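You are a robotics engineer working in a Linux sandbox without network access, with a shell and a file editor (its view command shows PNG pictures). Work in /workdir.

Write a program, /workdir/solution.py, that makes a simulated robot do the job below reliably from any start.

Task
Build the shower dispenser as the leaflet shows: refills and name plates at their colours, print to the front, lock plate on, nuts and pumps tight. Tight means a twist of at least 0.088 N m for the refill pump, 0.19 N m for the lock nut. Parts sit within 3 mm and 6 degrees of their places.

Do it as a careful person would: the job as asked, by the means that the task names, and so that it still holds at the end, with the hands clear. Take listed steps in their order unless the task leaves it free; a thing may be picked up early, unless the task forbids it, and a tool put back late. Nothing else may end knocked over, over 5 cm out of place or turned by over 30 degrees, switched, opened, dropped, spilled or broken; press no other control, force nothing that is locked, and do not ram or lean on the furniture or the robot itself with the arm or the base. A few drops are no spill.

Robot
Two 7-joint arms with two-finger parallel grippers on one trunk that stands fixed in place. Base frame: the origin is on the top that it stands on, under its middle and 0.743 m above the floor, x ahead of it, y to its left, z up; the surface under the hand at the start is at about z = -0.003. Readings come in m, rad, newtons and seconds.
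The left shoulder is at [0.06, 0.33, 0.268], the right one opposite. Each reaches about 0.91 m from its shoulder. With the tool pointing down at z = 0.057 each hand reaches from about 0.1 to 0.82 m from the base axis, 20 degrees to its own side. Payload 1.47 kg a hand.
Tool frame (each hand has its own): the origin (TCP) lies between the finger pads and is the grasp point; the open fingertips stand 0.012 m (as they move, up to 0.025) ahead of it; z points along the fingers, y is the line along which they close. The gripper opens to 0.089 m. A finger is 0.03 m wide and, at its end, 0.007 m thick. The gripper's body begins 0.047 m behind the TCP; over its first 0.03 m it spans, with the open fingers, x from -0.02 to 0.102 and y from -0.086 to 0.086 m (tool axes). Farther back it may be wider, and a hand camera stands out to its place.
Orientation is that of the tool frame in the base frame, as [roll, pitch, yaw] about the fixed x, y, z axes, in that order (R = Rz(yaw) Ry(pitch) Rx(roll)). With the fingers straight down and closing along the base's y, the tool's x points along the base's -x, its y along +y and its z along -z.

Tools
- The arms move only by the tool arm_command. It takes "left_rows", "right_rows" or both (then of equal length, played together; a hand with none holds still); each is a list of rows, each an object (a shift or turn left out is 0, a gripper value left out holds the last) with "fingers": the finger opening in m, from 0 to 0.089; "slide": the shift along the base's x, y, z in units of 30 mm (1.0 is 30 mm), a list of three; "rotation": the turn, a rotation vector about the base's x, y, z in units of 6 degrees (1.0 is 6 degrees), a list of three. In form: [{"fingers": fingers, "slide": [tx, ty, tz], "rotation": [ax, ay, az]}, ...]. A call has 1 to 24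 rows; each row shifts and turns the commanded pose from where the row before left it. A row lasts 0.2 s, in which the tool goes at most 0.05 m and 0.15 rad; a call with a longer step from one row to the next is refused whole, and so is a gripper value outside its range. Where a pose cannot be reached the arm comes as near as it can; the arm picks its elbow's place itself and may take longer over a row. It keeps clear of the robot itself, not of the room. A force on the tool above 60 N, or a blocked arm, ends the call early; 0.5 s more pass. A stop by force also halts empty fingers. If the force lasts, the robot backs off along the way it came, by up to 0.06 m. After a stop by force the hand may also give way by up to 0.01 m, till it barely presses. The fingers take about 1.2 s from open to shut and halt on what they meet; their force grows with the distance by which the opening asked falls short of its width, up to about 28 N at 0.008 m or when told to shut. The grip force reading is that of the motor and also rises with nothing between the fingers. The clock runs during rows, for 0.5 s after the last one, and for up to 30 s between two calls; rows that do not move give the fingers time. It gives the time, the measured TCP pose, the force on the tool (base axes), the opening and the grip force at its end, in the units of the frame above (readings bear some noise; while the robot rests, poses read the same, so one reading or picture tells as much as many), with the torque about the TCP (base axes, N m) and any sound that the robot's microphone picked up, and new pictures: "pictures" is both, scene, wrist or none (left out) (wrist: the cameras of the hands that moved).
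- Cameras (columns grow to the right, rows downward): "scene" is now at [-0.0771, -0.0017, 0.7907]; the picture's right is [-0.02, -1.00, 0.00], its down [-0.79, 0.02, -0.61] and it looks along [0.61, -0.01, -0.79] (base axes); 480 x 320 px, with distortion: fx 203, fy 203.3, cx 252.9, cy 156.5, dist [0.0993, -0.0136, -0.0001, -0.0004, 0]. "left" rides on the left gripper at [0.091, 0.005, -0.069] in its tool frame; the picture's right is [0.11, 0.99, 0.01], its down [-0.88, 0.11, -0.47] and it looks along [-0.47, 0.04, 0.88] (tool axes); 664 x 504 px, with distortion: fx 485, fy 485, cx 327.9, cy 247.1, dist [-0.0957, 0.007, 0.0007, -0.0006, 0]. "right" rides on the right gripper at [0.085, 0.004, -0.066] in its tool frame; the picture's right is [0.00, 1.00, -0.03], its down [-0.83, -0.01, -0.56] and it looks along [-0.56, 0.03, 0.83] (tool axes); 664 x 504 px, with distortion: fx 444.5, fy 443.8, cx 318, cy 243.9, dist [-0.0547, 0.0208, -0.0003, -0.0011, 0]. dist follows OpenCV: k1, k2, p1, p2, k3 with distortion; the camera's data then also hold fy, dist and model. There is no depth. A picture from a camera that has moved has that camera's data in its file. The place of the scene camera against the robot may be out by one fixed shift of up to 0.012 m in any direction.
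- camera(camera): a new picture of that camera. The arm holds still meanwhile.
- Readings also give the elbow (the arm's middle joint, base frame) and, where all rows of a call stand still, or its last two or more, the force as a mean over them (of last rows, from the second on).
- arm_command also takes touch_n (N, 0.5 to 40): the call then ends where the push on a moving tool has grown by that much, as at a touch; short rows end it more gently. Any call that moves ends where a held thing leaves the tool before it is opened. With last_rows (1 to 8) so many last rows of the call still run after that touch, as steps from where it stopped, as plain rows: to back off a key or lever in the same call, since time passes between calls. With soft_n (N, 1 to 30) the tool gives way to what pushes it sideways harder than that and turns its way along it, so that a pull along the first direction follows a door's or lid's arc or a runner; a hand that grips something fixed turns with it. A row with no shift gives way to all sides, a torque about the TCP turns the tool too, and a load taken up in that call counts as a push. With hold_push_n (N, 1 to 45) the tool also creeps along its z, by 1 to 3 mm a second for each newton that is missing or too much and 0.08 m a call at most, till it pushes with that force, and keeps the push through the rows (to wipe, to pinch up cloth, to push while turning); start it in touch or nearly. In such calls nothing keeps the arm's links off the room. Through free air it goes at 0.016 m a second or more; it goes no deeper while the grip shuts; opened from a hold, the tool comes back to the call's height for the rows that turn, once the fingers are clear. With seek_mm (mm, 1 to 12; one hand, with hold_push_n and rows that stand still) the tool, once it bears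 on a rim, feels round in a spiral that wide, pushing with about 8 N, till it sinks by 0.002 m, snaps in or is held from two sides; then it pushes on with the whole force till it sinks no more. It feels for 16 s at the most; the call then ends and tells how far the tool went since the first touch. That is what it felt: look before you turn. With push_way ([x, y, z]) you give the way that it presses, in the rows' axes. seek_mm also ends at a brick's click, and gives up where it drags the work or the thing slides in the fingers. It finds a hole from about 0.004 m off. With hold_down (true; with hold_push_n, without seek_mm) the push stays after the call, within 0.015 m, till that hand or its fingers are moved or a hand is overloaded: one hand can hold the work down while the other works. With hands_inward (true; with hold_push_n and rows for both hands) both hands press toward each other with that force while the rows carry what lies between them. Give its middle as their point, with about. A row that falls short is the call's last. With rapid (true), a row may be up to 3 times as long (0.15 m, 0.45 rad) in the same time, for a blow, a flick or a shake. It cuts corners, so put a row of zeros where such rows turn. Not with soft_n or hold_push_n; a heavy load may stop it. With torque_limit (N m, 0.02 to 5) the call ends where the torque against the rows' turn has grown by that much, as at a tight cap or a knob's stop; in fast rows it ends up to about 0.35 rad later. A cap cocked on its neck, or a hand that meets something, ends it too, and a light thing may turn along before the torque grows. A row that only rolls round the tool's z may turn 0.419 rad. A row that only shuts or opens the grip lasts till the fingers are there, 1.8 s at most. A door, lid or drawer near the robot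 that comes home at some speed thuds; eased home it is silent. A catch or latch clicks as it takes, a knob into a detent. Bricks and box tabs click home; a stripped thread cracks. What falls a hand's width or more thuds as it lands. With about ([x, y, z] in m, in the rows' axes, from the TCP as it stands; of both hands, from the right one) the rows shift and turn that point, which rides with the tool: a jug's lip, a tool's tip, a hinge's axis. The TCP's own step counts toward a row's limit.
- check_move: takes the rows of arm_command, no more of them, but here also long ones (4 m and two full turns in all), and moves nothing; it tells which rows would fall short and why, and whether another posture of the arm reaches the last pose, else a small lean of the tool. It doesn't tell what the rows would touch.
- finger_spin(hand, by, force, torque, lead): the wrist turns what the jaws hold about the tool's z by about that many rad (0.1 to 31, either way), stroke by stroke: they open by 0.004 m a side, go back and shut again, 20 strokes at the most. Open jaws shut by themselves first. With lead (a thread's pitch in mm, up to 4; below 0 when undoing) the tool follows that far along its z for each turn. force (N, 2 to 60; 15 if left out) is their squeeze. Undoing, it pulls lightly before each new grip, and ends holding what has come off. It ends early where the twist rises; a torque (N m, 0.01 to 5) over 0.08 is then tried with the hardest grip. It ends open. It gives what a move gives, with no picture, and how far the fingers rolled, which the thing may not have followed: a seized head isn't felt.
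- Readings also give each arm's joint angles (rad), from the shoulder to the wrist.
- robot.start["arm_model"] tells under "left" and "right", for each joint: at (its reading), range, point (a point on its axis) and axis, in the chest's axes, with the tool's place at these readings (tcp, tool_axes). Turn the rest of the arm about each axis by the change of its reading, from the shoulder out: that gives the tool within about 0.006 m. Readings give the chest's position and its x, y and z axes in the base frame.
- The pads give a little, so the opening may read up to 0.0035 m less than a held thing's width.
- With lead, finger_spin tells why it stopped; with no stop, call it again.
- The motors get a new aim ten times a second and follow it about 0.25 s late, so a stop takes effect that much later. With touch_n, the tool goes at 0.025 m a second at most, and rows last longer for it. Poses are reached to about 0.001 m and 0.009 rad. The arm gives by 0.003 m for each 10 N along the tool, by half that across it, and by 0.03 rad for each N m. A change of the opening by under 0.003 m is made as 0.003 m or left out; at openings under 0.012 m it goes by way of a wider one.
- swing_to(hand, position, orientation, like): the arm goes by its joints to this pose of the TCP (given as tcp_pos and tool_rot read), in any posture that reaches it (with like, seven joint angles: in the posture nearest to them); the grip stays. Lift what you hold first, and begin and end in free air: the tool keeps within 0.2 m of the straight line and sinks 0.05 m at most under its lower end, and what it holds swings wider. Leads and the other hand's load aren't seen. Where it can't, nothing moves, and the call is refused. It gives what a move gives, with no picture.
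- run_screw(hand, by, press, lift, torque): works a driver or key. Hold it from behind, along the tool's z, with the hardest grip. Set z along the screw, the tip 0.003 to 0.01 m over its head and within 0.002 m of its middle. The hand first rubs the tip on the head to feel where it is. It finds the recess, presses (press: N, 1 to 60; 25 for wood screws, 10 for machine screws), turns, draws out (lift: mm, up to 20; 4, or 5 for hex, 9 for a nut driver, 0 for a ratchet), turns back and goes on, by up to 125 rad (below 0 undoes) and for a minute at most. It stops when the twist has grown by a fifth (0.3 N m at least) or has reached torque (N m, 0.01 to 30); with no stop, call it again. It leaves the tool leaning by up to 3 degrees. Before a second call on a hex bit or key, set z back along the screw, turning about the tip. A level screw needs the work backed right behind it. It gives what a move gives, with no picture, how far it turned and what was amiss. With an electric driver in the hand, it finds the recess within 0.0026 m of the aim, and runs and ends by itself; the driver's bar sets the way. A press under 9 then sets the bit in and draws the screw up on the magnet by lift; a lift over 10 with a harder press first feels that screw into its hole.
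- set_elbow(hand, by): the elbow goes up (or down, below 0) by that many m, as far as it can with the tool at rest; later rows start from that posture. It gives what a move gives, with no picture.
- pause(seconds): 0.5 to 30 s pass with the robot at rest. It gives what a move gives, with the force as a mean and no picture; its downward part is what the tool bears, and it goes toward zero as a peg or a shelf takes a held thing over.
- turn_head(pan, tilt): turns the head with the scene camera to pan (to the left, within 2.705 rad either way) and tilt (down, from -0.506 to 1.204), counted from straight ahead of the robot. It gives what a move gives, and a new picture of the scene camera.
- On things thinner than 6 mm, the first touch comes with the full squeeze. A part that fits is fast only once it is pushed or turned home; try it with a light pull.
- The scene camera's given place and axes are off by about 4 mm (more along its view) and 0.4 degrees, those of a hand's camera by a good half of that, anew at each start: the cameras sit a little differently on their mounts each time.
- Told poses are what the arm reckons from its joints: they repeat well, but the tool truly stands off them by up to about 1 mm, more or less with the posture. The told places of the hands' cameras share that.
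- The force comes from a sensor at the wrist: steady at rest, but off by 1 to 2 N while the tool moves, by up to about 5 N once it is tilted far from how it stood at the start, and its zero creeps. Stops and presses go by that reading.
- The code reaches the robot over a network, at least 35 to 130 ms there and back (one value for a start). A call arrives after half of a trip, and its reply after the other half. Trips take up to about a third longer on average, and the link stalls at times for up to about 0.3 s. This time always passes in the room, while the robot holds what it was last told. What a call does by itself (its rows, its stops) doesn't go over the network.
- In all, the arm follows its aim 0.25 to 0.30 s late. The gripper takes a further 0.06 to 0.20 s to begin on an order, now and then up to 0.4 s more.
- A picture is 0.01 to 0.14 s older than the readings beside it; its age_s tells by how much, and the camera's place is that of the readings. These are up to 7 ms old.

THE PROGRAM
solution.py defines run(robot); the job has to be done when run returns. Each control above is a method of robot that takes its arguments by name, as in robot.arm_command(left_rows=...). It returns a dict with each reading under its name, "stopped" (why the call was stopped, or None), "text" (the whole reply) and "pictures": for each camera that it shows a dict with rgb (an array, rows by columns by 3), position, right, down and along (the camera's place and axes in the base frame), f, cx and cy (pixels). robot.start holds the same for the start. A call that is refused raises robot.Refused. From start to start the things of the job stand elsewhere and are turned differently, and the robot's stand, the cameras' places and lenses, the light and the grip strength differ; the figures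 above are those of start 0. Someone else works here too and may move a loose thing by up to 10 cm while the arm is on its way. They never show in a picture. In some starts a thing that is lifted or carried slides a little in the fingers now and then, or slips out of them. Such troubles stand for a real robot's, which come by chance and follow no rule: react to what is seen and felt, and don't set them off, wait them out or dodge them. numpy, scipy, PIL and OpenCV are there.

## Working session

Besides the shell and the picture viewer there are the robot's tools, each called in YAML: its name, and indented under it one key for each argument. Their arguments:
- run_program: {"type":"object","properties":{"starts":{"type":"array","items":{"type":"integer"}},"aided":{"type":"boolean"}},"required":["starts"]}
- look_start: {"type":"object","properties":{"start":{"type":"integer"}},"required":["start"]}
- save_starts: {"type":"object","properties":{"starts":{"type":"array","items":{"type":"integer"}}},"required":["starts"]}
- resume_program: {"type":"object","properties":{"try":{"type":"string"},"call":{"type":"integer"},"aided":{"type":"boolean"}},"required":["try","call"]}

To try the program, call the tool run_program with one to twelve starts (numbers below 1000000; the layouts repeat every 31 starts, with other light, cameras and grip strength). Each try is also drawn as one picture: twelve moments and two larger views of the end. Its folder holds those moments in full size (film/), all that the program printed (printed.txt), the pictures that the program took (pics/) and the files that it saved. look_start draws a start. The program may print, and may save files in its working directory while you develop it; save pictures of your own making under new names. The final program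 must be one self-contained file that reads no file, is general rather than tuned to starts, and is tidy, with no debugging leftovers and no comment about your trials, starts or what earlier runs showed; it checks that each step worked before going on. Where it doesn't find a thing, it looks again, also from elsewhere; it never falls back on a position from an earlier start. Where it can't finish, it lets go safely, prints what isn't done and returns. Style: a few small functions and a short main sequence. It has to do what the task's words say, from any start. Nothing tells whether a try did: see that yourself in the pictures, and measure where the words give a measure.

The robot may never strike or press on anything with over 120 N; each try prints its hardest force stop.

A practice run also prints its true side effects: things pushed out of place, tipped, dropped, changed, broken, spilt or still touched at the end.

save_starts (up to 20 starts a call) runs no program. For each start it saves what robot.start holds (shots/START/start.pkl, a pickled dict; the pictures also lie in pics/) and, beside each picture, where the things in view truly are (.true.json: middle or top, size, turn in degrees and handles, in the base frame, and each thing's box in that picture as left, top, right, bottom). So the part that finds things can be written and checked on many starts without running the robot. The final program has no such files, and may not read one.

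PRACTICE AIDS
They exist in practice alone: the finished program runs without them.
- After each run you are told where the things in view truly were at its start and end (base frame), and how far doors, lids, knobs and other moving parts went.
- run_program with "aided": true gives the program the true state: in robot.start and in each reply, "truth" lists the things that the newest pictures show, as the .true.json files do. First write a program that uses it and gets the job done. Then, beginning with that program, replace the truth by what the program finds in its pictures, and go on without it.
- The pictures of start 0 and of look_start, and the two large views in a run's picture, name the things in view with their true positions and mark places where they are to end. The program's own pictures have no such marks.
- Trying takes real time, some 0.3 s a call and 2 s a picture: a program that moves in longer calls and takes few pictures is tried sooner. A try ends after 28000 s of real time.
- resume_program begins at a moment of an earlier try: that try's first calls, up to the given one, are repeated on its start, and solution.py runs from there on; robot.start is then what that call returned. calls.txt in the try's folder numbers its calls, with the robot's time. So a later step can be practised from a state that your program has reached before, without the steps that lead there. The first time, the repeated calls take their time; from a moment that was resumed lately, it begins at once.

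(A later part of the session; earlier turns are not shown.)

```bash
cd /workdir && wc -l src/*.py dev/*.py && cat src/a_geometry.py src/b_parts.py
```

```text
   140 src/a_geometry.py
    56 src/b_parts.py
   276 src/c_vision.py
   107 src/d_arms.py
   156 src/e_bench.py
   239 src/f_handling.py
   126 src/g_job.py
    33 dev/base0.py
    60 dev/base1.py
    21 dev/cal1.py
    17 dev/cal2.py
    32 dev/cam0.py
     9 dev/ed.py
    18 dev/kin.py
     7 dev/logs.py
    10 dev/mont.py
    46 dev/off.py
     9 dev/resume.py
    46 dev/rv.py
    43 dev/shape.py
    12 dev/st.py
    95 dev/survey.py
    23 dev/t1.py
    11 dev/t10.py
    10 dev/t11.py
    12 dev/t12.py
    27 dev/t13.py
    15 dev/t14.py
    12 dev/t15.py
    16 dev/t16.py
    30 dev/t17.py
    21 dev/t2.py
    22 dev/t3.py
    24 dev/t4.py
    11 dev/t5.py
     7 dev/t6.py
    10 dev/t7.py
    14 dev/t8.py
    32 dev/t9.py
    85 dev/tail.py
     9 dev/truth.py
    15 dev/turn.py
   125 dev/vis0.py
  2089 total
"""Builds the shower dispenser: refills, name plates, lock plate, nuts, pumps.

Lengths are in mm and poses are 4x4 matrices in the base frame. A part's own
frame has z up and its front towards -y.
"""
from collections import namedtuple
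from contextlib import suppress
from dataclasses import dataclass
from itertools import islice, permutations, product

import cv2
import numpy as np
from numpy import pi
from numpy.linalg import inv, norm
from scipy.spatial.transform import Rotation

# ---------------------------------------------------------------- geometry

UP = np.array([0.0, 0.0, 1.0])

# An upright prism: middle, half sizes, height range, corner radius, rim radius.
Solid = namedtuple('Solid', 'x y hx hy z0 z1 r fillet hole', defaults=(0, 0, False))


def rod(x, r, z0, z1, fillet=0, hole=False):
    return Solid(x, 0, r, r, z0, z1, r, fillet, hole)


def frame(x=0, y=0, z=0, rx=0, ry=0, rz=0):
    pose = np.eye(4)
    pose[:3, :3] = cv2.Rodrigues(np.array([rx, ry, rz], float))[0]
    pose[:3, 3] = x, y, z
    return pose


def apply(pose, points):
    return np.asarray(points) @ pose[:3, :3].T + pose[:3, 3]


def unit(v):
    return v / np.maximum(norm(v, axis=-1, keepdims=True), 1e-12)


def wrap(angle):
    return (angle + pi) % (2 * pi) - pi


def heading(v):
    return np.arctan2(v[1], v[0])


def turns(count):
    return np.arange(count) * 2 * pi / count


def turn_between(a, b):
    return Rotation.from_matrix(b[:3, :3] @ a[:3, :3].T).as_rotvec()


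def solid_distance(s, points):
    a = np.abs(points[..., 0] - s.x) - (s.hx - s.r)
    b = np.abs(points[..., 1] - s.y) - (s.hy - s.r)
    side = np.hypot(np.maximum(a, 0), np.maximum(b, 0)) + np.minimum(np.maximum(a, b), 0) - s.r
    end = np.maximum(s.z0 - points[..., 2], points[..., 2] - s.z1)
    return np.hypot(np.maximum(side, 0), np.maximum(end, 0)) + np.minimum(np.maximum(side, end), 0)


def hidden(shape, points, eye):
    """Which of the points the shape hides from the eye."""
    result = np.zeros(len(points), bool)
    rays = eye - points + 1e-6
    for s in shape:
        if not s.hole:
            box = np.array([[s.x - s.hx, s.y - s.hy, s.z0], [s.x + s.hx, s.y + s.hy, s.z1]])
            cuts = (box[:, None] - points) / rays
            enter, leave = np.maximum(cuts.min(0).max(1), 0), np.minimum(cuts.max(0).min(1), 1)
            k = np.flatnonzero(enter < leave)
            inside = points[k] + rays[k] * np.linspace(enter[k], leave[k], 7)[1:-1, :, None]
            result[k] |= (solid_distance(s, inside) < -0.2 - 0.45 * s.fillet).any(0)
    return result


CORNERS = np.array([[1, 1, 0], [-1, 1, 0], [-1, -1, 0], [1, -1, 0]])


def spread(length, gap):
    count = int(np.ceil(length / gap))
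    return (np.arange(count) + 0.5) / max(count, 1)


def ring(s, gap):
    """All round a solid: the middle of the nearest corner's arc, and the way out from there."""
    corners = CORNERS * [s.hx - s.r, s.hy - s.r, 0] + [s.x, s.y, 0]
    steps = []
    for q, (a, b) in enumerate(zip(corners, np.roll(corners, -1, 0))):
        steps += [(a, q + t) for t in spread(s.r * 2, gap)]
        steps += [(a + (b - a) * t, q + 1) for t in spread(norm(b - a), gap)]
    core, quarter = map(np.array, zip(*steps))
    return core, np.stack([np.cos(quarter * pi / 2), np.sin(quarter * pi / 2), 0 * quarter], 1)


def surface(s):
    """Points all over a solid."""
    core, out = ring(s, 3)
    rim, middle = core + out * s.r, np.array([s.x, s.y, 0])
    walls = [rim + UP * z for z in np.linspace(s.z0, s.z1, 2 + int((s.z1 - s.z0) / 12))]
    return np.vstack(walls + [middle + (rim - middle)[::3] * t + UP * s.z1 for t in spread(s.hy, 15)])


def rim_edges(s, eye, gap):
    """Points and tangents of a solid's upper and lower rim as the eye sees them."""
    core, out = ring(s, gap)
    along = np.cross(UP, out)
    for z, up in ((s.z1, 1), (s.z0, -1))[:1 if s.hole else 2]:
        points = core + out * (s.r - s.fillet) + UP * (z - up * s.fillet)
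        normal = unit(np.cross(along, points - eye))
        normal *= np.sign(np.sum(normal * (out + up * UP), 1))[:, None]
        keep = (s.fillet < 1.5) | (normal[:, 2] * up > -0.1) & (np.sum(normal * out, 1) > -0.1)
        yield (points + normal * s.fillet)[keep], along[keep]


def side_edges(s, eye, gap):
    """Points and tangents of a solid's upright edges as the eye sees them."""
    height = s.z1 - s.z0 - 2 * s.fillet
    line = np.outer(s.z0 + s.fillet + height * spread(height, gap), UP)
    for corner in CORNERS:
        core = corner * [s.hx - s.r, s.hy - s.r, 0] + [s.x, s.y, 0]
        side = unit(np.cross(UP, core - eye))
        side *= np.sign(side @ corner)
        if not s.hole and (s.r < 1.5 or (side * corner >= 0).all()):
            yield line + core + side * s.r, 0 * line + UP


def outline(shape, eye, gap, edges=(rim_edges, side_edges)):
    pieces = [piece for s in shape for kind in edges for piece in kind(s, eye, gap)]
    points, tangents = map(np.vstack, zip(*pieces))
    seen = ~hidden(shape, points, eye)
    return points[seen], tangents[seen]


# ---------------------------------------------------------------- the parts, at nominal size

BAYS, POSTS = (-56, 0, 56), (-97.4, 97.4)
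DECK, SLOT_Y, SLOT_TOP, POCKET_TOP, POST_TOP, STUD_TOP = 13, -53.2, 24.8, 32.8, 112.1, 133
NUT_SEAT, PUMP_SEAT = POST_TOP + 5, 107.3
SHAPES = {
    'stand': [Solid(0, -13.9, 110.8, 53.9, 3.3, DECK, 2, 2)]
    + [Solid(x, 0, 26.3, 26.3, DECK, POCKET_TOP) for x in BAYS]
    + [Solid(x, 0, 23.4, 23.4, DECK, POCKET_TOP, hole=True) for x in BAYS]
    + [Solid(x, SLOT_Y, 25.15, 6, DECK, SLOT_TOP) for x in BAYS]
    + [Solid(x, SLOT_Y, 22.15, 2.95, DECK, SLOT_TOP, hole=True) for x in BAYS]
    + [rod(x, 6.73, DECK, POST_TOP) for x in POSTS]
    + [rod(x, 3.95, POST_TOP, STUD_TOP, 1) for x in POSTS],
    'refill': [Solid(0, 0, 22.6, 22.6, 0, 98.3, 5.5, 5.5), rod(0, 11.7, 98.3, 117.1),
               rod(0, 7.6, 50, 117.1, hole=True)],
    'name plate': [Solid(0, 0, 21.4, 2.2, 0, 30.9, 0.3, 0.3)],
    'lock plate': [Solid(0, 0, 110.4, 19.6, 0, 4.7)]
    + [rod(x, 13.15, 0, 4.7, hole=True) for x in BAYS]
    + [rod(x, 4.25, 0, 4.7, hole=True) for x in POSTS],
    'nut': [rod(0, 12.7, 0, 14.4), rod(0, 4.6, 0, 14.4, hole=True)],
    'pump': [rod(0, 15.2, 0, 16.6, 0.7), rod(0, 10.6, 30.3, 39.8, 0.5), rod(0, 3.9, 16.6, 30.3),
             rod(0, 2.5, -50, 0), Solid(0, -13.6, 2.7, 9.7, 32.7, 38.5, 2.6, 2.6)],
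    'name plate holder': [Solid(0, 0, 26, 6, -2, 11)],
    'pump holder': [rod(0, 10.8, -54, -1)],
    'leaflet': [Solid(0, 146, 210, 146, 0, 3)],
}
SURFACES = {kind: np.vstack([surface(s) for s in shape if not s.hole]) for kind, shape in SHAPES.items()}
# Hue, its tolerance, and the least saturation.
COLOURS = {'orange': (24, 13, 0.45), 'purple': (276, 35, 0.22), 'teal': (179, 24, 0.28), 'brass': (40, 13, 0.4)}
TAGS = ('orange', 'purple', 'teal')
# The heights of the lines of print on a part's front.
PRINT = {'refill': (31, 42.3, 58.5, 84.6), 'name plate': (20.6,)}
# How often a shape repeats in a full turn.
SYMMETRY = {'refill': 4, 'name plate': 2, 'lock plate': 2, 'nut': 16}
# The ways a part may rest, against the table; the usual one first.
RESTS = {
    'refill': [frame(z=3.5)],
    'lock plate': [frame(z=15.5), frame(z=2)],
    'pump': [frame(z=56)],
    'name plate': [frame(z=3)],
    'nut': [frame(z=3)],
}
# How a part is held: the tool's yaws and pitches against it, the height of the held point, how far
# the fingertips pass it, and the width there. Then how deep the part enters its seat, and how far
# it has to go straight up to be free.
Hold = namedtuple('Hold', 'yaws pitches height depth width entry rise')
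HOLDS = {
    'refill': Hold(turns(4), (0, 0.2, -0.2), 82, 12, 45.2, 20, 125),
    'name plate': Hold(turns(2) - pi / 2, (0, 0.1, -0.1, 0.25, -0.25), 26, 8, 43, 12, 30),
    'lock plate': Hold(turns(2), (0,), 2.5, 4, 39.2, 21, 35),
    'nut': Hold(turns(16), (0, 0.15, -0.15, 0.3, -0.3), 7, 4, 26, 9, 30),
    'pump': Hold(np.add.outer(turns(2) - pi / 2, [0, -0.25, 0.25]).ravel(), (0,), 34.5, 7.5, 21.2, 3.2, 70),
}
# How far a part travels down its thread, the opening that clears it all round, and the twist (N m) to end with.
Thread = namedtuple('Thread', 'travel opening twist')
THREADS = {'nut': Thread(7, 31, 0.28), 'pump': Thread(6.7, 49, 0.16)}
```

```bash
cd /workdir && cat src/c_vision.py
```

```text
@dataclass(eq=False)
class Thing:
    kind: str
    pose: np.ndarray
    size: float = 1.0
    colour: str = None

    @property
    def shape(self):
        return [Solid(*np.multiply(s[:8], self.size), s.hole) for s in SHAPES[self.kind]]

    @property
    def place(self):
        return self.pose[:3, 3]

    def __str__(self):
        return f'{self.colour or ""} {self.kind}'.strip()

    def at(self, pose):
        return Thing(self.kind, pose, self.size, self.colour)

    def point(self, *points):
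        """Points given in the part's nominal measures, in the base frame."""
        return apply(self.pose, np.multiply(points, self.size))

    def turned(self, yaw):
        return self.at(frame(*self.place, rz=yaw) @ frame(*-self.place) @ self.pose)

    def holders(self):
        """What may hide its foot while it stands on its tray."""
        kind = f'{self.kind} holder'
        return [Thing(kind, self.pose, self.size)] if kind in SHAPES and abs(self.pose[2, 2]) > 0.9 else []

    def surface(self):
        return apply(self.pose, SURFACES[self.kind] * self.size)

    def core(self):
        """Some points well inside its main body."""
        s = SHAPES[self.kind][0]
        return self.point(*(np.vstack([CORNERS, CORNERS * [0, 1, 0]]) * [0.55 * s.hx, 0.55 * s.hy, 0] + [s.x, s.y, (s.z0 + s.z1) / 2]))

    def distance(self, points):
        points = apply(inv(self.pose), points)
        return np.min([solid_distance(s, points) for s in self.shape if not s.hole], 0)


# ---------------------------------------------------------------- seeing

GOOD_FIT = 0.45


class Setback(Exception):
    """A step did not go as planned."""


def fingertip(width):
    return np.sqrt(55 ** 2 - (width / 2 - 9) ** 2) - 30


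def sample(image, pixels):
    grid = pixels.astype(np.float32).reshape(len(pixels), -1, 2)
    return cv2.remap(image, grid, None, cv2.INTER_LINEAR).reshape(pixels.shape[:-1] + image.shape[2:])


def edge_direction(image):
    """The edges of a picture as complex numbers with twice their angle (from its rows' axis to its columns')."""
    flat = np.sqrt(image + 20)
    twice = -np.sum((cv2.Sobel(flat, -1, 0, 1) + 1j * cv2.Sobel(flat, -1, 1, 0)) ** 2, 2)
    real, imag, power = (cv2.GaussianBlur(m, (0, 0), 0.8) for m in (twice.real, twice.imag, np.abs(twice)))
    return (real + 1j * imag) / (power + 12)


class View:
    """One picture of a hand camera."""

    def __init__(self, picture, arm):
        self.lens, self.arm = picture, arm
        self.tool, width = arm.pose, arm.width
        axes = np.transpose([picture['right'], picture['down'], picture['along']])
        self.told = frame(*np.multiply(picture['position'], 1000), *Rotation.from_matrix(axes).as_rotvec())
        self.tone = cv2.GaussianBlur(picture['rgb'].astype(np.float32), (0, 0), 0.8)
        self.edges = edge_direction(self.tone)
        self.grain = np.median(norm(np.diff(np.sqrt(cv2.blur(self.tone, (1, 5)) + 20), axis=1), axis=2)) + 0.01
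        self.clear = np.pad(np.ones(np.subtract(self.tone.shape[:2], 10), np.float32), 5)
        for side in (-1, 1):
            for x, out, back in ((16, 8, -1.5), (9, 14, 8)):
                box = product((-x, x), side * (width / 2 + np.array([-0.3, out])), fingertip(width) - np.array([back, 60]))
                cv2.fillConvexPoly(self.clear, cv2.convexHull(self.pixels(apply(self.tool, list(box))).astype(np.int32)), 0)

    @property
    def pose(self):
        return self.told @ self.arm.mount_error

    def project(self, points):
        """Pixels of points given in the camera's axes."""
        x, y = np.moveaxis(np.clip(points[..., :2] / np.maximum(points[..., 2:], 1), -1.3, 1.3), -1, 0)
        k1, k2, p1, p2, k3 = self.lens['dist']
        r = x * x + y * y
        gain = 1 + r * (k1 + r * (k2 + r * k3))
        u = x * gain + 2 * p1 * x * y + p2 * (r + 2 * x * x)
        v = y * gain + p1 * (r + 2 * y * y) + 2 * p2 * x * y
        return np.stack([self.lens['f'] * u + self.lens['cx'], self.lens['fy'] * v + self.lens['cy']], -1)

    def pixels(self, points):
        return self.project(apply(inv(self.pose), points))

    def sees(self, points, others=()):
        if not len(points):
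            return np.zeros(0, bool)
        seen = sample(self.clear, self.pixels(points)) > 0.9
        for other in others:
            back = inv(other.pose)
            seen &= ~hidden(other.shape, apply(back, points), apply(back, self.pose[:3, 3]))
        return seen

    def colours(self, points):
        return sample(self.tone, self.pixels(points))

    def likeness(self, points, colour):
        """How much (0 to 1) the picture has that colour at the points."""
        hue, tolerance, saturation = COLOURS[colour]
        rgb = (self.colours(points) / self.arm.grey).astype(np.float32)
        hsv = cv2.cvtColor(rgb.reshape(-1, 1, 3), cv2.COLOR_RGB2HSV).reshape(rgb.shape)
        return np.clip(2.5 - 2.5 * np.abs(hsv[..., 0] - hue) / tolerance, 0, 1) * np.clip(3 * hsv[..., 1] / saturation - 2, 0, 1)

    def best_shift(self, pixels, normals, reach):
        """The shift that lays an outline best on the picture's edges."""
        edges, span = np.pad(self.edges, reach), 2 * reach + 1
        score = sum((edges[v:v + span, u:u + span] * complex(*normal) ** 2).real
                    for (u, v), normal in zip(np.round(pixels).astype(int), normals))
        shifts = np.mgrid[-reach:reach + 1, -reach:reach + 1][::-1]
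        score *= 1 - 0.1 * np.sum(shifts ** 2, 0) / (reach ** 2 + 1)
        return shifts.reshape(2, -1)[:, score.argmax()]

    def nearest_edges(self, pixels, normals, reach):
        """Distance along each normal to the likeliest edge, and its strength (0 to 1)."""
        steps = np.arange(-reach - 1, reach + 1.01, 0.5)
        lines = pixels[:, None] + normals[:, None] * steps[:, None]
        along = (normals[:, ::-1] * [1, -1])[:, None]
        profile = np.sqrt(sum(sample(self.tone, lines + k * along) for k in (-2, -1, 0, 1, 2)) / 5 + 20)
        slope = norm(profile[:, 2:] - profile[:, :-2], axis=2)
        before, here, after = slope[:, :-2], slope[:, 1:-1], slope[:, 2:]
        score = ((here > before) & (here >= after)) * np.sqrt(here) * np.exp(-(steps[2:-2] / reach) ** 2)
        offset = steps[2:-2] + 0.25 * (after - before) / np.maximum(2 * here - before - after, 1e-6)
        top = np.arange(len(score)), score.argmax(1)
        strength = (score[top] > 0) * np.clip(here[top] / self.grain / 3 - 0.7, 0, 1)
        return np.where(strength > 0, offset[top], 0), strength


def fit_edges(thing, views, others, in_camera, sigma, slack):
    """Fits the parameters x of in_camera(x, view), the thing's pose in each camera, to the pictures' edges.

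    The thing may be up to slack mm from where x = 0 puts it.
    Returns x and the share of the thing's outline that lies on an edge."""
    x, share = np.zeros(len(sigma)), 0
    for leeway, reach in ((1, 6), (1, 5), (0.5, 4), (0.3, 3), (0, 3), (0, 2), (0, 2)):
        misses, slopes, strengths = [], [], []
        for view in views:
            pose = in_camera(x * sigma, view)
            mm = norm(pose[:3, 3]) / view.lens['f']
            points, tangents = outline(thing.shape, inv(pose)[:3, 3], 4 * mm)
            seen = view.sees(apply(view.pose @ pose, points), others)
            if seen.any():
                points, tangents = points[seen], tangents[seen]
                pixels = view.project(apply(pose, points))
                normals = unit(view.project(apply(pose, points + tangents / 10)) - pixels)[:, ::-1] * [1, -1]
                shift = view.best_shift(pixels, normals, int(leeway * slack / mm))
                miss, strength = view.nearest_edges(pixels + shift, normals, reach)
                nudged = [view.project(apply(in_camera((x + dx) * sigma, view), points)) for dx in np.eye(len(x)) / 100]
                slopes.append(100 * np.sum((nudged - pixels) * normals, 2).T)
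                misses.append(miss + normals @ shift)
                strengths.append(strength)
        if not misses:
            return x * sigma, 0
        miss, slope, strength = map(np.concatenate, (misses, slopes, strengths))
        step = 0 * x
        for tolerance in reach * np.array([4, 1, 0.6, 0.4, 0.4, 0.4]):
            weight = 0.3 * strength / (1 + ((miss - slope @ step) / tolerance) ** 2) ** 2
            step = np.linalg.solve(slope.T @ (slope * weight[:, None]) + np.eye(len(x)), slope.T @ (weight * miss) - x)
        x = x + step
        share = np.sum(strength * (np.abs(miss - slope @ step) < 1.2)) / (len(miss) + 8)
    return x * sigma, share


def refine(thing, views, others=(), sigma=(3, 3, 1, 0, 0, 0.05), slack=5, pivot=None):
    """The thing where the pictures show it, and how well it fits there. It is moved in the pivot's axes."""
    pivot = frame(*thing.place) if pivot is None else pivot

    def moved(x):
        return pivot @ frame(*x) @ inv(pivot) @ thing.pose

    x, share = fit_edges(thing, views, others, lambda x, view: inv(view.pose) @ moved(x), np.array(sigma), slack)
    seen = thing.at(moved(x))
    return seen, share * min(1, 2 * tint(seen, views, others)) if thing.colour else share


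def best(fits):
    return max(fits, key=lambda fit: fit[1], default=(None, 0))


def confirm(thing, views, others, yaws=(0,), **leeway):
    seen, fit = best(refine(thing.turned(yaw), views, others, **leeway) for yaw in yaws)
    if fit < GOOD_FIT:
        raise Setback(f'the {thing} is not where it was expected')
    return seen


def consensus(views, grid, measure):
    """The mean of measure(view, grid) over the views that see each point."""
    seen = [cv2.erode(sample(view.clear, view.pixels(grid)), None) for view in views]
    return sum(part * measure(view, grid) for view, part in zip(views, seen)) / (sum(seen) + 0.5)


def match(maps, points, weights, yaws, cell):
    """The mean of weight * map at the points, for each turn and shift of the points."""
    spots = points @ [1, 1j, 0] / cell
    margin = int(np.abs(spots).max()) + 2
    padded = {id(m): np.pad(m, margin) for m in {id(m): m for m in maps}.values()}
    rows, columns = maps[0].shape
    scores = np.zeros((len(yaws), rows, columns), np.float32)
    for score, turn in zip(scores, np.exp(1j * yaws)):
        for level, spot, weight in zip(maps, spots * turn, weights(turn)):
            i, j = margin + round(spot.real), margin + round(spot.imag)
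            score += (padded[id(level)][i:i + rows, j:j + columns] * weight.item()).real
    return scores / len(points)


def search(thing, views, low, high, cell, yaws):
    """Likely poses, best first, of a thing that rests as given, anywhere between two corners."""
    grid = np.moveaxis(np.mgrid[low[0]:high[0]:cell, low[1]:high[1]:cell, 0:1][..., 0], 0, -1)
    gap = 1.5 + max(s.hx + s.hy for s in thing.shape) / 15
    points, tangents = outline(thing.shape, apply(inv(thing.pose), [1, 2, 1e4]), gap)
    points, tangents = apply(thing.pose, points), tangents @ thing.pose[:3, :3].T @ [1, 1j, 0]
    points, tangents = points[np.abs(tangents) > 0.8], tangents[np.abs(tangents) > 0.8]
    heights = np.round(points[:, 2] / 3) * 3
    levels = {z: consensus(views, grid + UP * z, lambda view, at: edge_direction(view.colours(at)))
              for z in set(heights)}
    scores = match([levels[z] for z in heights], points, lambda turn: (tangents * turn).conj() ** 2, yaws, cell)
    if thing.colour:
        core = thing.core()
        within, above = (consensus(views, grid + UP * z, lambda view, at: view.likeness(at, thing.colour))
                         for z in (core[:, 2].mean(), heights.max() + 8))
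        scores *= match([within * (1 - above ** 2)] * len(core), core, lambda turn: np.ones(len(core)), yaws, cell)
    score, yaw = scores.max(0), yaws[scores.argmax(0)]
    while True:
        top = np.unravel_index(score.argmax(), score.shape)
        yield thing.at(frame(*grid[top], rz=yaw[top]) @ thing.pose)
        score[norm(grid - grid[top], axis=2) < 15] = -1


def tint(thing, views, others):
    """How much of the thing shows its own colour."""
    core = thing.core()
    likeness = np.concatenate([view.likeness(core, thing.colour)[view.sees(core, others)] for view in views])
    return likeness.sum() / (len(likeness) + 1)


def lettering(thing, view, others):
    """By how much the lines of print on the thing's front are lighter than the gaps between them."""
    front = -SHAPES[thing.kind][0].hy
    rows = [thing.point(*product(range(-13, 14), [front], np.add(PRINT[thing.kind], up))) for up in (-5, 0, 5)]
    seen = np.all([view.sees(row, others + [thing]) for row in rows], 0)
    below, line, above = (np.log(view.colours(row) + 10).mean(1) for row in rows)
    return np.mean(seen * np.clip(line - np.maximum(below, above), 0, 0.2))


def read_tags(stand, views):
    """The colour of each bay."""
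    def likeness(x, colour):
        tag = stand.point(*product(range(x - 15, x + 16, 5), [SLOT_Y - 6.4], (17.5, 19, 20.5)))
        return max(np.mean(view.likeness(tag, colour) * view.sees(tag, [stand])) for view in views)

    score, order = max((sum(map(likeness, BAYS, order)), order) for order in permutations(TAGS))
    if score < 1.2:
        raise Setback('the colour tags of the stand cannot be read')
    return dict(zip(BAYS, order))
```

```bash
cd /workdir && cat src/d_arms.py src/e_bench.py
```

```text
# ---------------------------------------------------------------- the arms

WIDE_OPEN, WRIST_RANGE = 89, 2.6
# An arm keeps its wrist within these distances of its shoulder, and turns outwards by no more than this.
NEAREST, FARTHEST, OUTWARDS = 225, 641, 0.22


def down(yaw, pitch=0):
    """The tool pointing down, with its camera on the side yaw and its body leaning that way by pitch."""
    return frame(rz=yaw) @ frame(ry=pitch) @ frame(rx=pi)


def hand_shape(width):
    """Boxes round the hand, in the tool frame: fingers, links, body, cable, camera, wrist."""
    w, t = width / 2, fingertip(width)
    finger = [(15, 7, t - 45, t), (8, 13, t - 45, t - 14), (8, 24, t - 66, t - 36), (8, 38, t - 80, t - 50), (8, 53, t - 92, t - 62)]
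    return [Solid(0, side * (w + thick / 2), hx, thick / 2, z0, z1) for hx, thick, z0, z1 in finger for side in (-1, 1)] + [
        Solid(0, 0, 24, 53, -120, -47), Solid(-28, 0, 28, 16, -120, -83),
        Solid(91, 0, 21, 25, -120, -59), Solid(0, 0, 45, 53, -290, -120)]


class Arm:
    def __init__(self, robot, name, side):
        self.robot, self.name, self.side = robot, name, side
        self.shoulder = np.array([60, 330 * side, 268])
        self.home = frame(290, 370 * side, 380) @ down(0.8 * side)
        self.mount_error, self.grey = np.eye(4), np.ones(3)
        self.load = self.picked_at = None  # what it holds (in the tool frame), and where that came from
        self.read(robot.start)
        self.aim = self.pose

    def read(self, reply):
        place, angles, width, torque = (reply[f'{self.name}_{key}'] for key in ('tcp_pos', 'tool_rot', 'width', 'ft_torque'))
        self.pose = frame(*np.multiply(place, 1000), *Rotation.from_euler('xyz', angles).as_rotvec())
        self.width, self.twist = 1000 * width, torque[2]

    def call(self, control, **arguments):
        try:
            reply = getattr(self.robot, control)(**arguments)
        except self.robot.Refused as refusal:
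            self.aim = self.pose
            raise Setback(refusal) from None
        self.read(reply)
        if reply['stopped'] or norm((self.pose - self.aim)[:3, 3]) > 4:
            self.aim = self.pose
        return reply['stopped']

    def rows(self, rows, **options):
        for first in range(0, len(rows), 24):
            if stopped := self.call('arm_command', **{f'{self.name}_rows': rows[first:first + 24]}, **options):
                return stopped

    def push(self, *poses, **options):
        """Goes through the poses in straight lines. Tells what stopped it, if anything did."""
        rows = []
        for a, b in zip((self.aim,) + poses, poses):
            shift, turn = (b - a)[:3, 3] / 30, np.degrees(turn_between(a, b)) / 6
            count = int(max(norm(shift), norm(turn)) + 0.999)
            rows += [{'slide': list(shift / count), 'rotation': list(turn / count)} for _ in range(count)]
        self.aim = poses[-1]
        return self.rows(rows, **options)

    def move(self, *poses, **options):
        if (stopped := self.push(*poses, **options)) or norm((self.pose - poses[-1])[:3, 3]) > 6:
            raise Setback(stopped or f'the {self.name} arm fell short')

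    def roll(self, angle, rate, **options):
        count = int(np.ceil(abs(angle) / rate))
        self.aim = self.aim @ frame(rz=-angle)
        return self.rows([{'rotation': [0, 0, np.degrees(angle / count) / 6]} for _ in range(count)], **options)

    def grip(self, width):
        if abs(width - self.width) > 1:
            self.rows([{'fingers': width / 1000}])

    def swing(self, pose):
        posture = [-self.side * self.bearing(pose), 0.2, 0, 1.8, 0, 1, self.side * np.clip(self.wrist(pose), -3, 3)]
        angles = Rotation.from_matrix(pose[:3, :3]).as_euler('xyz')
        self.aim = pose
        if stopped := self.call('swing_to', hand=self.name, position=list(pose[:3, 3] / 1000),
                                orientation=list(angles), like=posture):
            raise Setback(stopped)

    def picture(self):
        self.call('pause', seconds=0.5)
        return View(self.robot.camera(camera=self.name)['pictures'][self.name], self)

    def bearing(self, pose):
        return heading(apply(pose, -247 * UP) - self.shoulder)

    def wrist(self, pose):
        """The angle of the last joint, counter-clockwise from above."""
        return wrap(heading(pose[:, 1]) + pi / 2 - self.bearing(pose))

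    def stretch(self, pose):
        """The distance from the shoulder to the wrist."""
        x, y, z = apply(inv(pose), self.shoulder)
        return np.hypot(z + 247, np.hypot(x, y) - 76)

    def within_reach(self, pose, margin=0):
        for _ in range(6):
            outwards = (apply(pose, -247 * UP) - self.shoulder)[:2]
            excess = max(0, self.stretch(pose) + margin - FARTHEST) + min(0, norm(outwards) - NEAREST)
            pose = frame(*-excess * unit(outwards)) @ pose
        return pose


# ---------------------------------------------------------------- the bench

FREE_AIR, OVERVIEW = 195, 340
AREA = (230, -560), (780, 560)


class Bench:
    """What is known to be on the table, and the arms' ways above it."""

    def __init__(self, robot):
        self.right, self.left = self.arms = Arm(robot, 'right', -1), Arm(robot, 'left', 1)
        self.stand = self.leaflet = None
        self.wanted, self.loose, self.mounted, self.overview = [], [], [], []
        self.missed = []  # tool poses at which a part could not be taken
        self.pump_turn = 0.0  # from catching on its thread to tight

    def others(self, *but):
        return [thing for thing in [self.stand, self.leaflet] + self.loose + self.mounted if thing and thing not in but]

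    def clearance(self, shape, poses, part):
        """How near the shape comes to any thing but the part, in any of these poses."""
        points = np.vstack([thing.surface() for thing in self.others(part)])
        reach = np.max([[abs(s.x) + s.hx, abs(s.y) + s.hy, s.z1] for s in shape], 0) + 20
        points = np.vstack([apply(inv(pose), points) for pose in poses])
        near = points[(np.abs(points[:, :2]) < reach[:2]).all(1) & (points[:, 2] < reach[2])]
        return min(solid_distance(s, near).min(initial=20) for s in shape)

    def safe_height(self, pose, load):
        """From this height on, the tool and its load can turn and travel freely."""
        hanging = pose[2, 3] - apply(pose, load.surface())[:, 2].min() if load else 0
        height = FREE_AIR + max(hanging, 25)
        while self.leaflet and self.leaflet.distance([*pose[:2, 3], height + 50]) < 135:
            height += 5
        return height

    def way_up(self, arm, pose, load):
        climb = max(0, self.safe_height(pose, load) - pose[2, 3])
        return [arm.within_reach(frame(z=z) @ pose) for z in np.linspace(0, climb, int(np.ceil(climb / 30)) + 1)]

    def fly(self, arm, goal):
        """Takes the tool to the goal, or as near above it as is safe."""
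        height = max(self.safe_height(pose, arm.load) for pose in (arm.aim, goal))
        start, end = (frame(z=max(0, height - pose[2, 3])) @ pose for pose in (arm.aim, goal))
        arm.move(*self.way_up(arm, arm.aim, arm.load)[1:], arm.within_reach(start))
        arm.swing(arm.within_reach(end, margin=15))
        arm.move(self.way_up(arm, goal, arm.load)[-1])

    def park(self, arm):
        if norm((arm.pose - arm.home)[:2, 3]) > 30:
            self.fly(arm, arm.home)

    def travel(self, arm, goal):
        self.park(self.left if arm is self.right else self.right)
        self.fly(arm, goal)

    def descend(self, arm, goal):
        arm.move(*self.way_up(arm, goal, arm.load)[::-1], touch_n=5)

    def look(self, arm, point, yaw, pitch=0, height=FREE_AIR):
        """A picture of the point from the side yaw."""
        pose = frame(*point[:2], height, rz=yaw) @ frame(x=130 + 300 * pitch) @ down(0, pitch)
        while arm.side * arm.bearing(pose) > OUTWARDS:
            pose = frame(y=-5 * arm.side) @ pose
        self.travel(arm, arm.within_reach(pose, margin=20))
        arm.grip(WIDE_OPEN)
        return arm.picture()

    def look_over(self, arm, y):
        return [self.look(arm, (480, y), yaw, height=OVERVIEW) for yaw in (pi / 2, 0, -pi / 2)]

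    def move_stand(self, pose):
        shift = pose @ inv(self.stand.pose)
        for thing in [self.stand] + self.mounted:
            thing.pose = shift @ thing.pose


def find_stand(bench, views):
    known = bench.stand or Thing('stand', frame(z=-4))
    guesses = islice(search(known.at(frame(z=known.place[2])), views, (250, -330), (780, 330), 3, turns(90)), 4)
    guesses = [guess.at(guess.pose @ flip) for guess in guesses for flip in (frame(), frame(y=-28, rz=pi))]
    fits = [refine(guess, views, [part.at(guess.pose @ inv(known.pose) @ part.pose) for part in bench.mounted], slack=8)
            for guess in guesses]
    return best(fits)[0]


def calibrate(bench, arm, views):
    """Measures the stand from several sides, and with it the mount and the colour cast of the arm's camera."""
    stand, front = bench.stand, heading(-bench.stand.pose[:, 1])
    for yaw, pitch in ((0, 0.35), (0.8, -0.35), (pi / 2, 0), (pi, 0.35), (pi + 0.8, -0.35), (-pi / 2, 0)):
        views = views + [bench.look(arm, stand.place, front + yaw, pitch)]

    def in_camera(x, view):
        return inv(view.pose @ frame(*x[5:])) @ stand.pose @ frame(*x[:3], rz=x[3]) @ np.diag([1 + x[4]] * 3 + [1])

    for _ in range(3):
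        x, fit = fit_edges(stand, views, (), in_camera, np.array([5, 5, 5, 0.05, 0.03, 3, 3, 5] + [0.005] * 3), 10)
        stand = Thing('stand', stand.pose @ frame(*x[:3], rz=x[3]), stand.size * (1 + x[4]))
        arm.mount_error = arm.mount_error @ frame(*x[5:])
    if fit < 0.65:
        arm.mount_error = np.eye(4)
        raise Setback('the pictures of the stand do not agree')
    deck = stand.point(*product((-100, -95, 95, 100), [-40], [DECK]))
    greys = np.vstack([view.colours(deck)[view.sees(deck)] for view in views])
    arm.grey = np.median(greys / greys.mean(1, keepdims=True), 0)
    bench.stand = stand
    return views


def get_bearings(bench):
    """Finds the stand and the leaflet, and tells the colour of each bay."""
    for arm in bench.left, bench.right:
        views = bench.look_over(arm, 0)
        bench.stand = find_stand(bench, views)
        if not bench.leaflet:
            views += [bench.look(arm, (330, 0), yaw, height=OVERVIEW) for yaw in (-0.6, 0.6)]
            leaflet = Thing('leaflet', frame(z=bench.stand.place[2], rx=np.radians(65)))
            bench.leaflet = next(search(leaflet, views, (50, -350), (450, 350), 4, np.arange(0.8, 2.4, 0.03)))
        views = calibrate(bench, arm, views)
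    return read_tags(bench.stand, views)


def detect(bench, part):
    """Adds the part to the loose things, if the overview shows it."""
    for rest in RESTS[part.kind]:
        resting = part.at(frame(z=bench.stand.place[2] + rest[2, 3] * (part.size - 1)) @ rest)
        period = 2 * pi / (SYMMETRY.get(part.kind, 1) if rest[2, 2] > 0.9 else 1)
        yaws = np.arange(0, period, 5 / norm(resting.surface()[:, :2], axis=1).max())
        found, fit = best(refine(guess, bench.overview, bench.others() + guess.holders(), sigma=(3, 3, 2, 0, 0, 0.05))
                          for guess in islice(search(resting, bench.overview, *AREA, 2, yaws), 6)
                          if all(other.distance(guess.core()).min() > 0 for other in bench.others()))
        if fit > GOOD_FIT:
            bench.loose.append(found)
            return


def survey(bench):
    """Looks over the whole table for the stand and the parts that are still to be fitted."""
    bench.overview = bench.look_over(bench.right, -240) + bench.look_over(bench.left, 240)
    bench.loose = []
    stand, fit = refine(bench.stand, bench.overview, bench.others(bench.stand))
    if fit < 0.55:
        bench.overview += bench.look_over(bench.left, 0)
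        stand = find_stand(bench, bench.overview)
    bench.move_stand(stand.pose)
    for part in sorted(bench.wanted, key=lambda part: list(RESTS).index(part.kind)):
        detect(bench, part)


def free_spots(bench):
    """Places on the table, the plainest first."""
    grid = np.moveaxis(np.mgrid[320:680:4, -360:360:4, 0:1][..., 0], 0, -1) + UP * bench.stand.place[2]
    edges = np.abs(consensus(bench.overview, grid, lambda view, at: edge_direction(view.colours(at))))
    clutter = cv2.blur(edges ** 2, (19, 19))[9:-9:6, 9:-9:6].ravel()
    return grid[9:-9:6, 9:-9:6].reshape(-1, 3)[clutter.argsort()[:40]]
```

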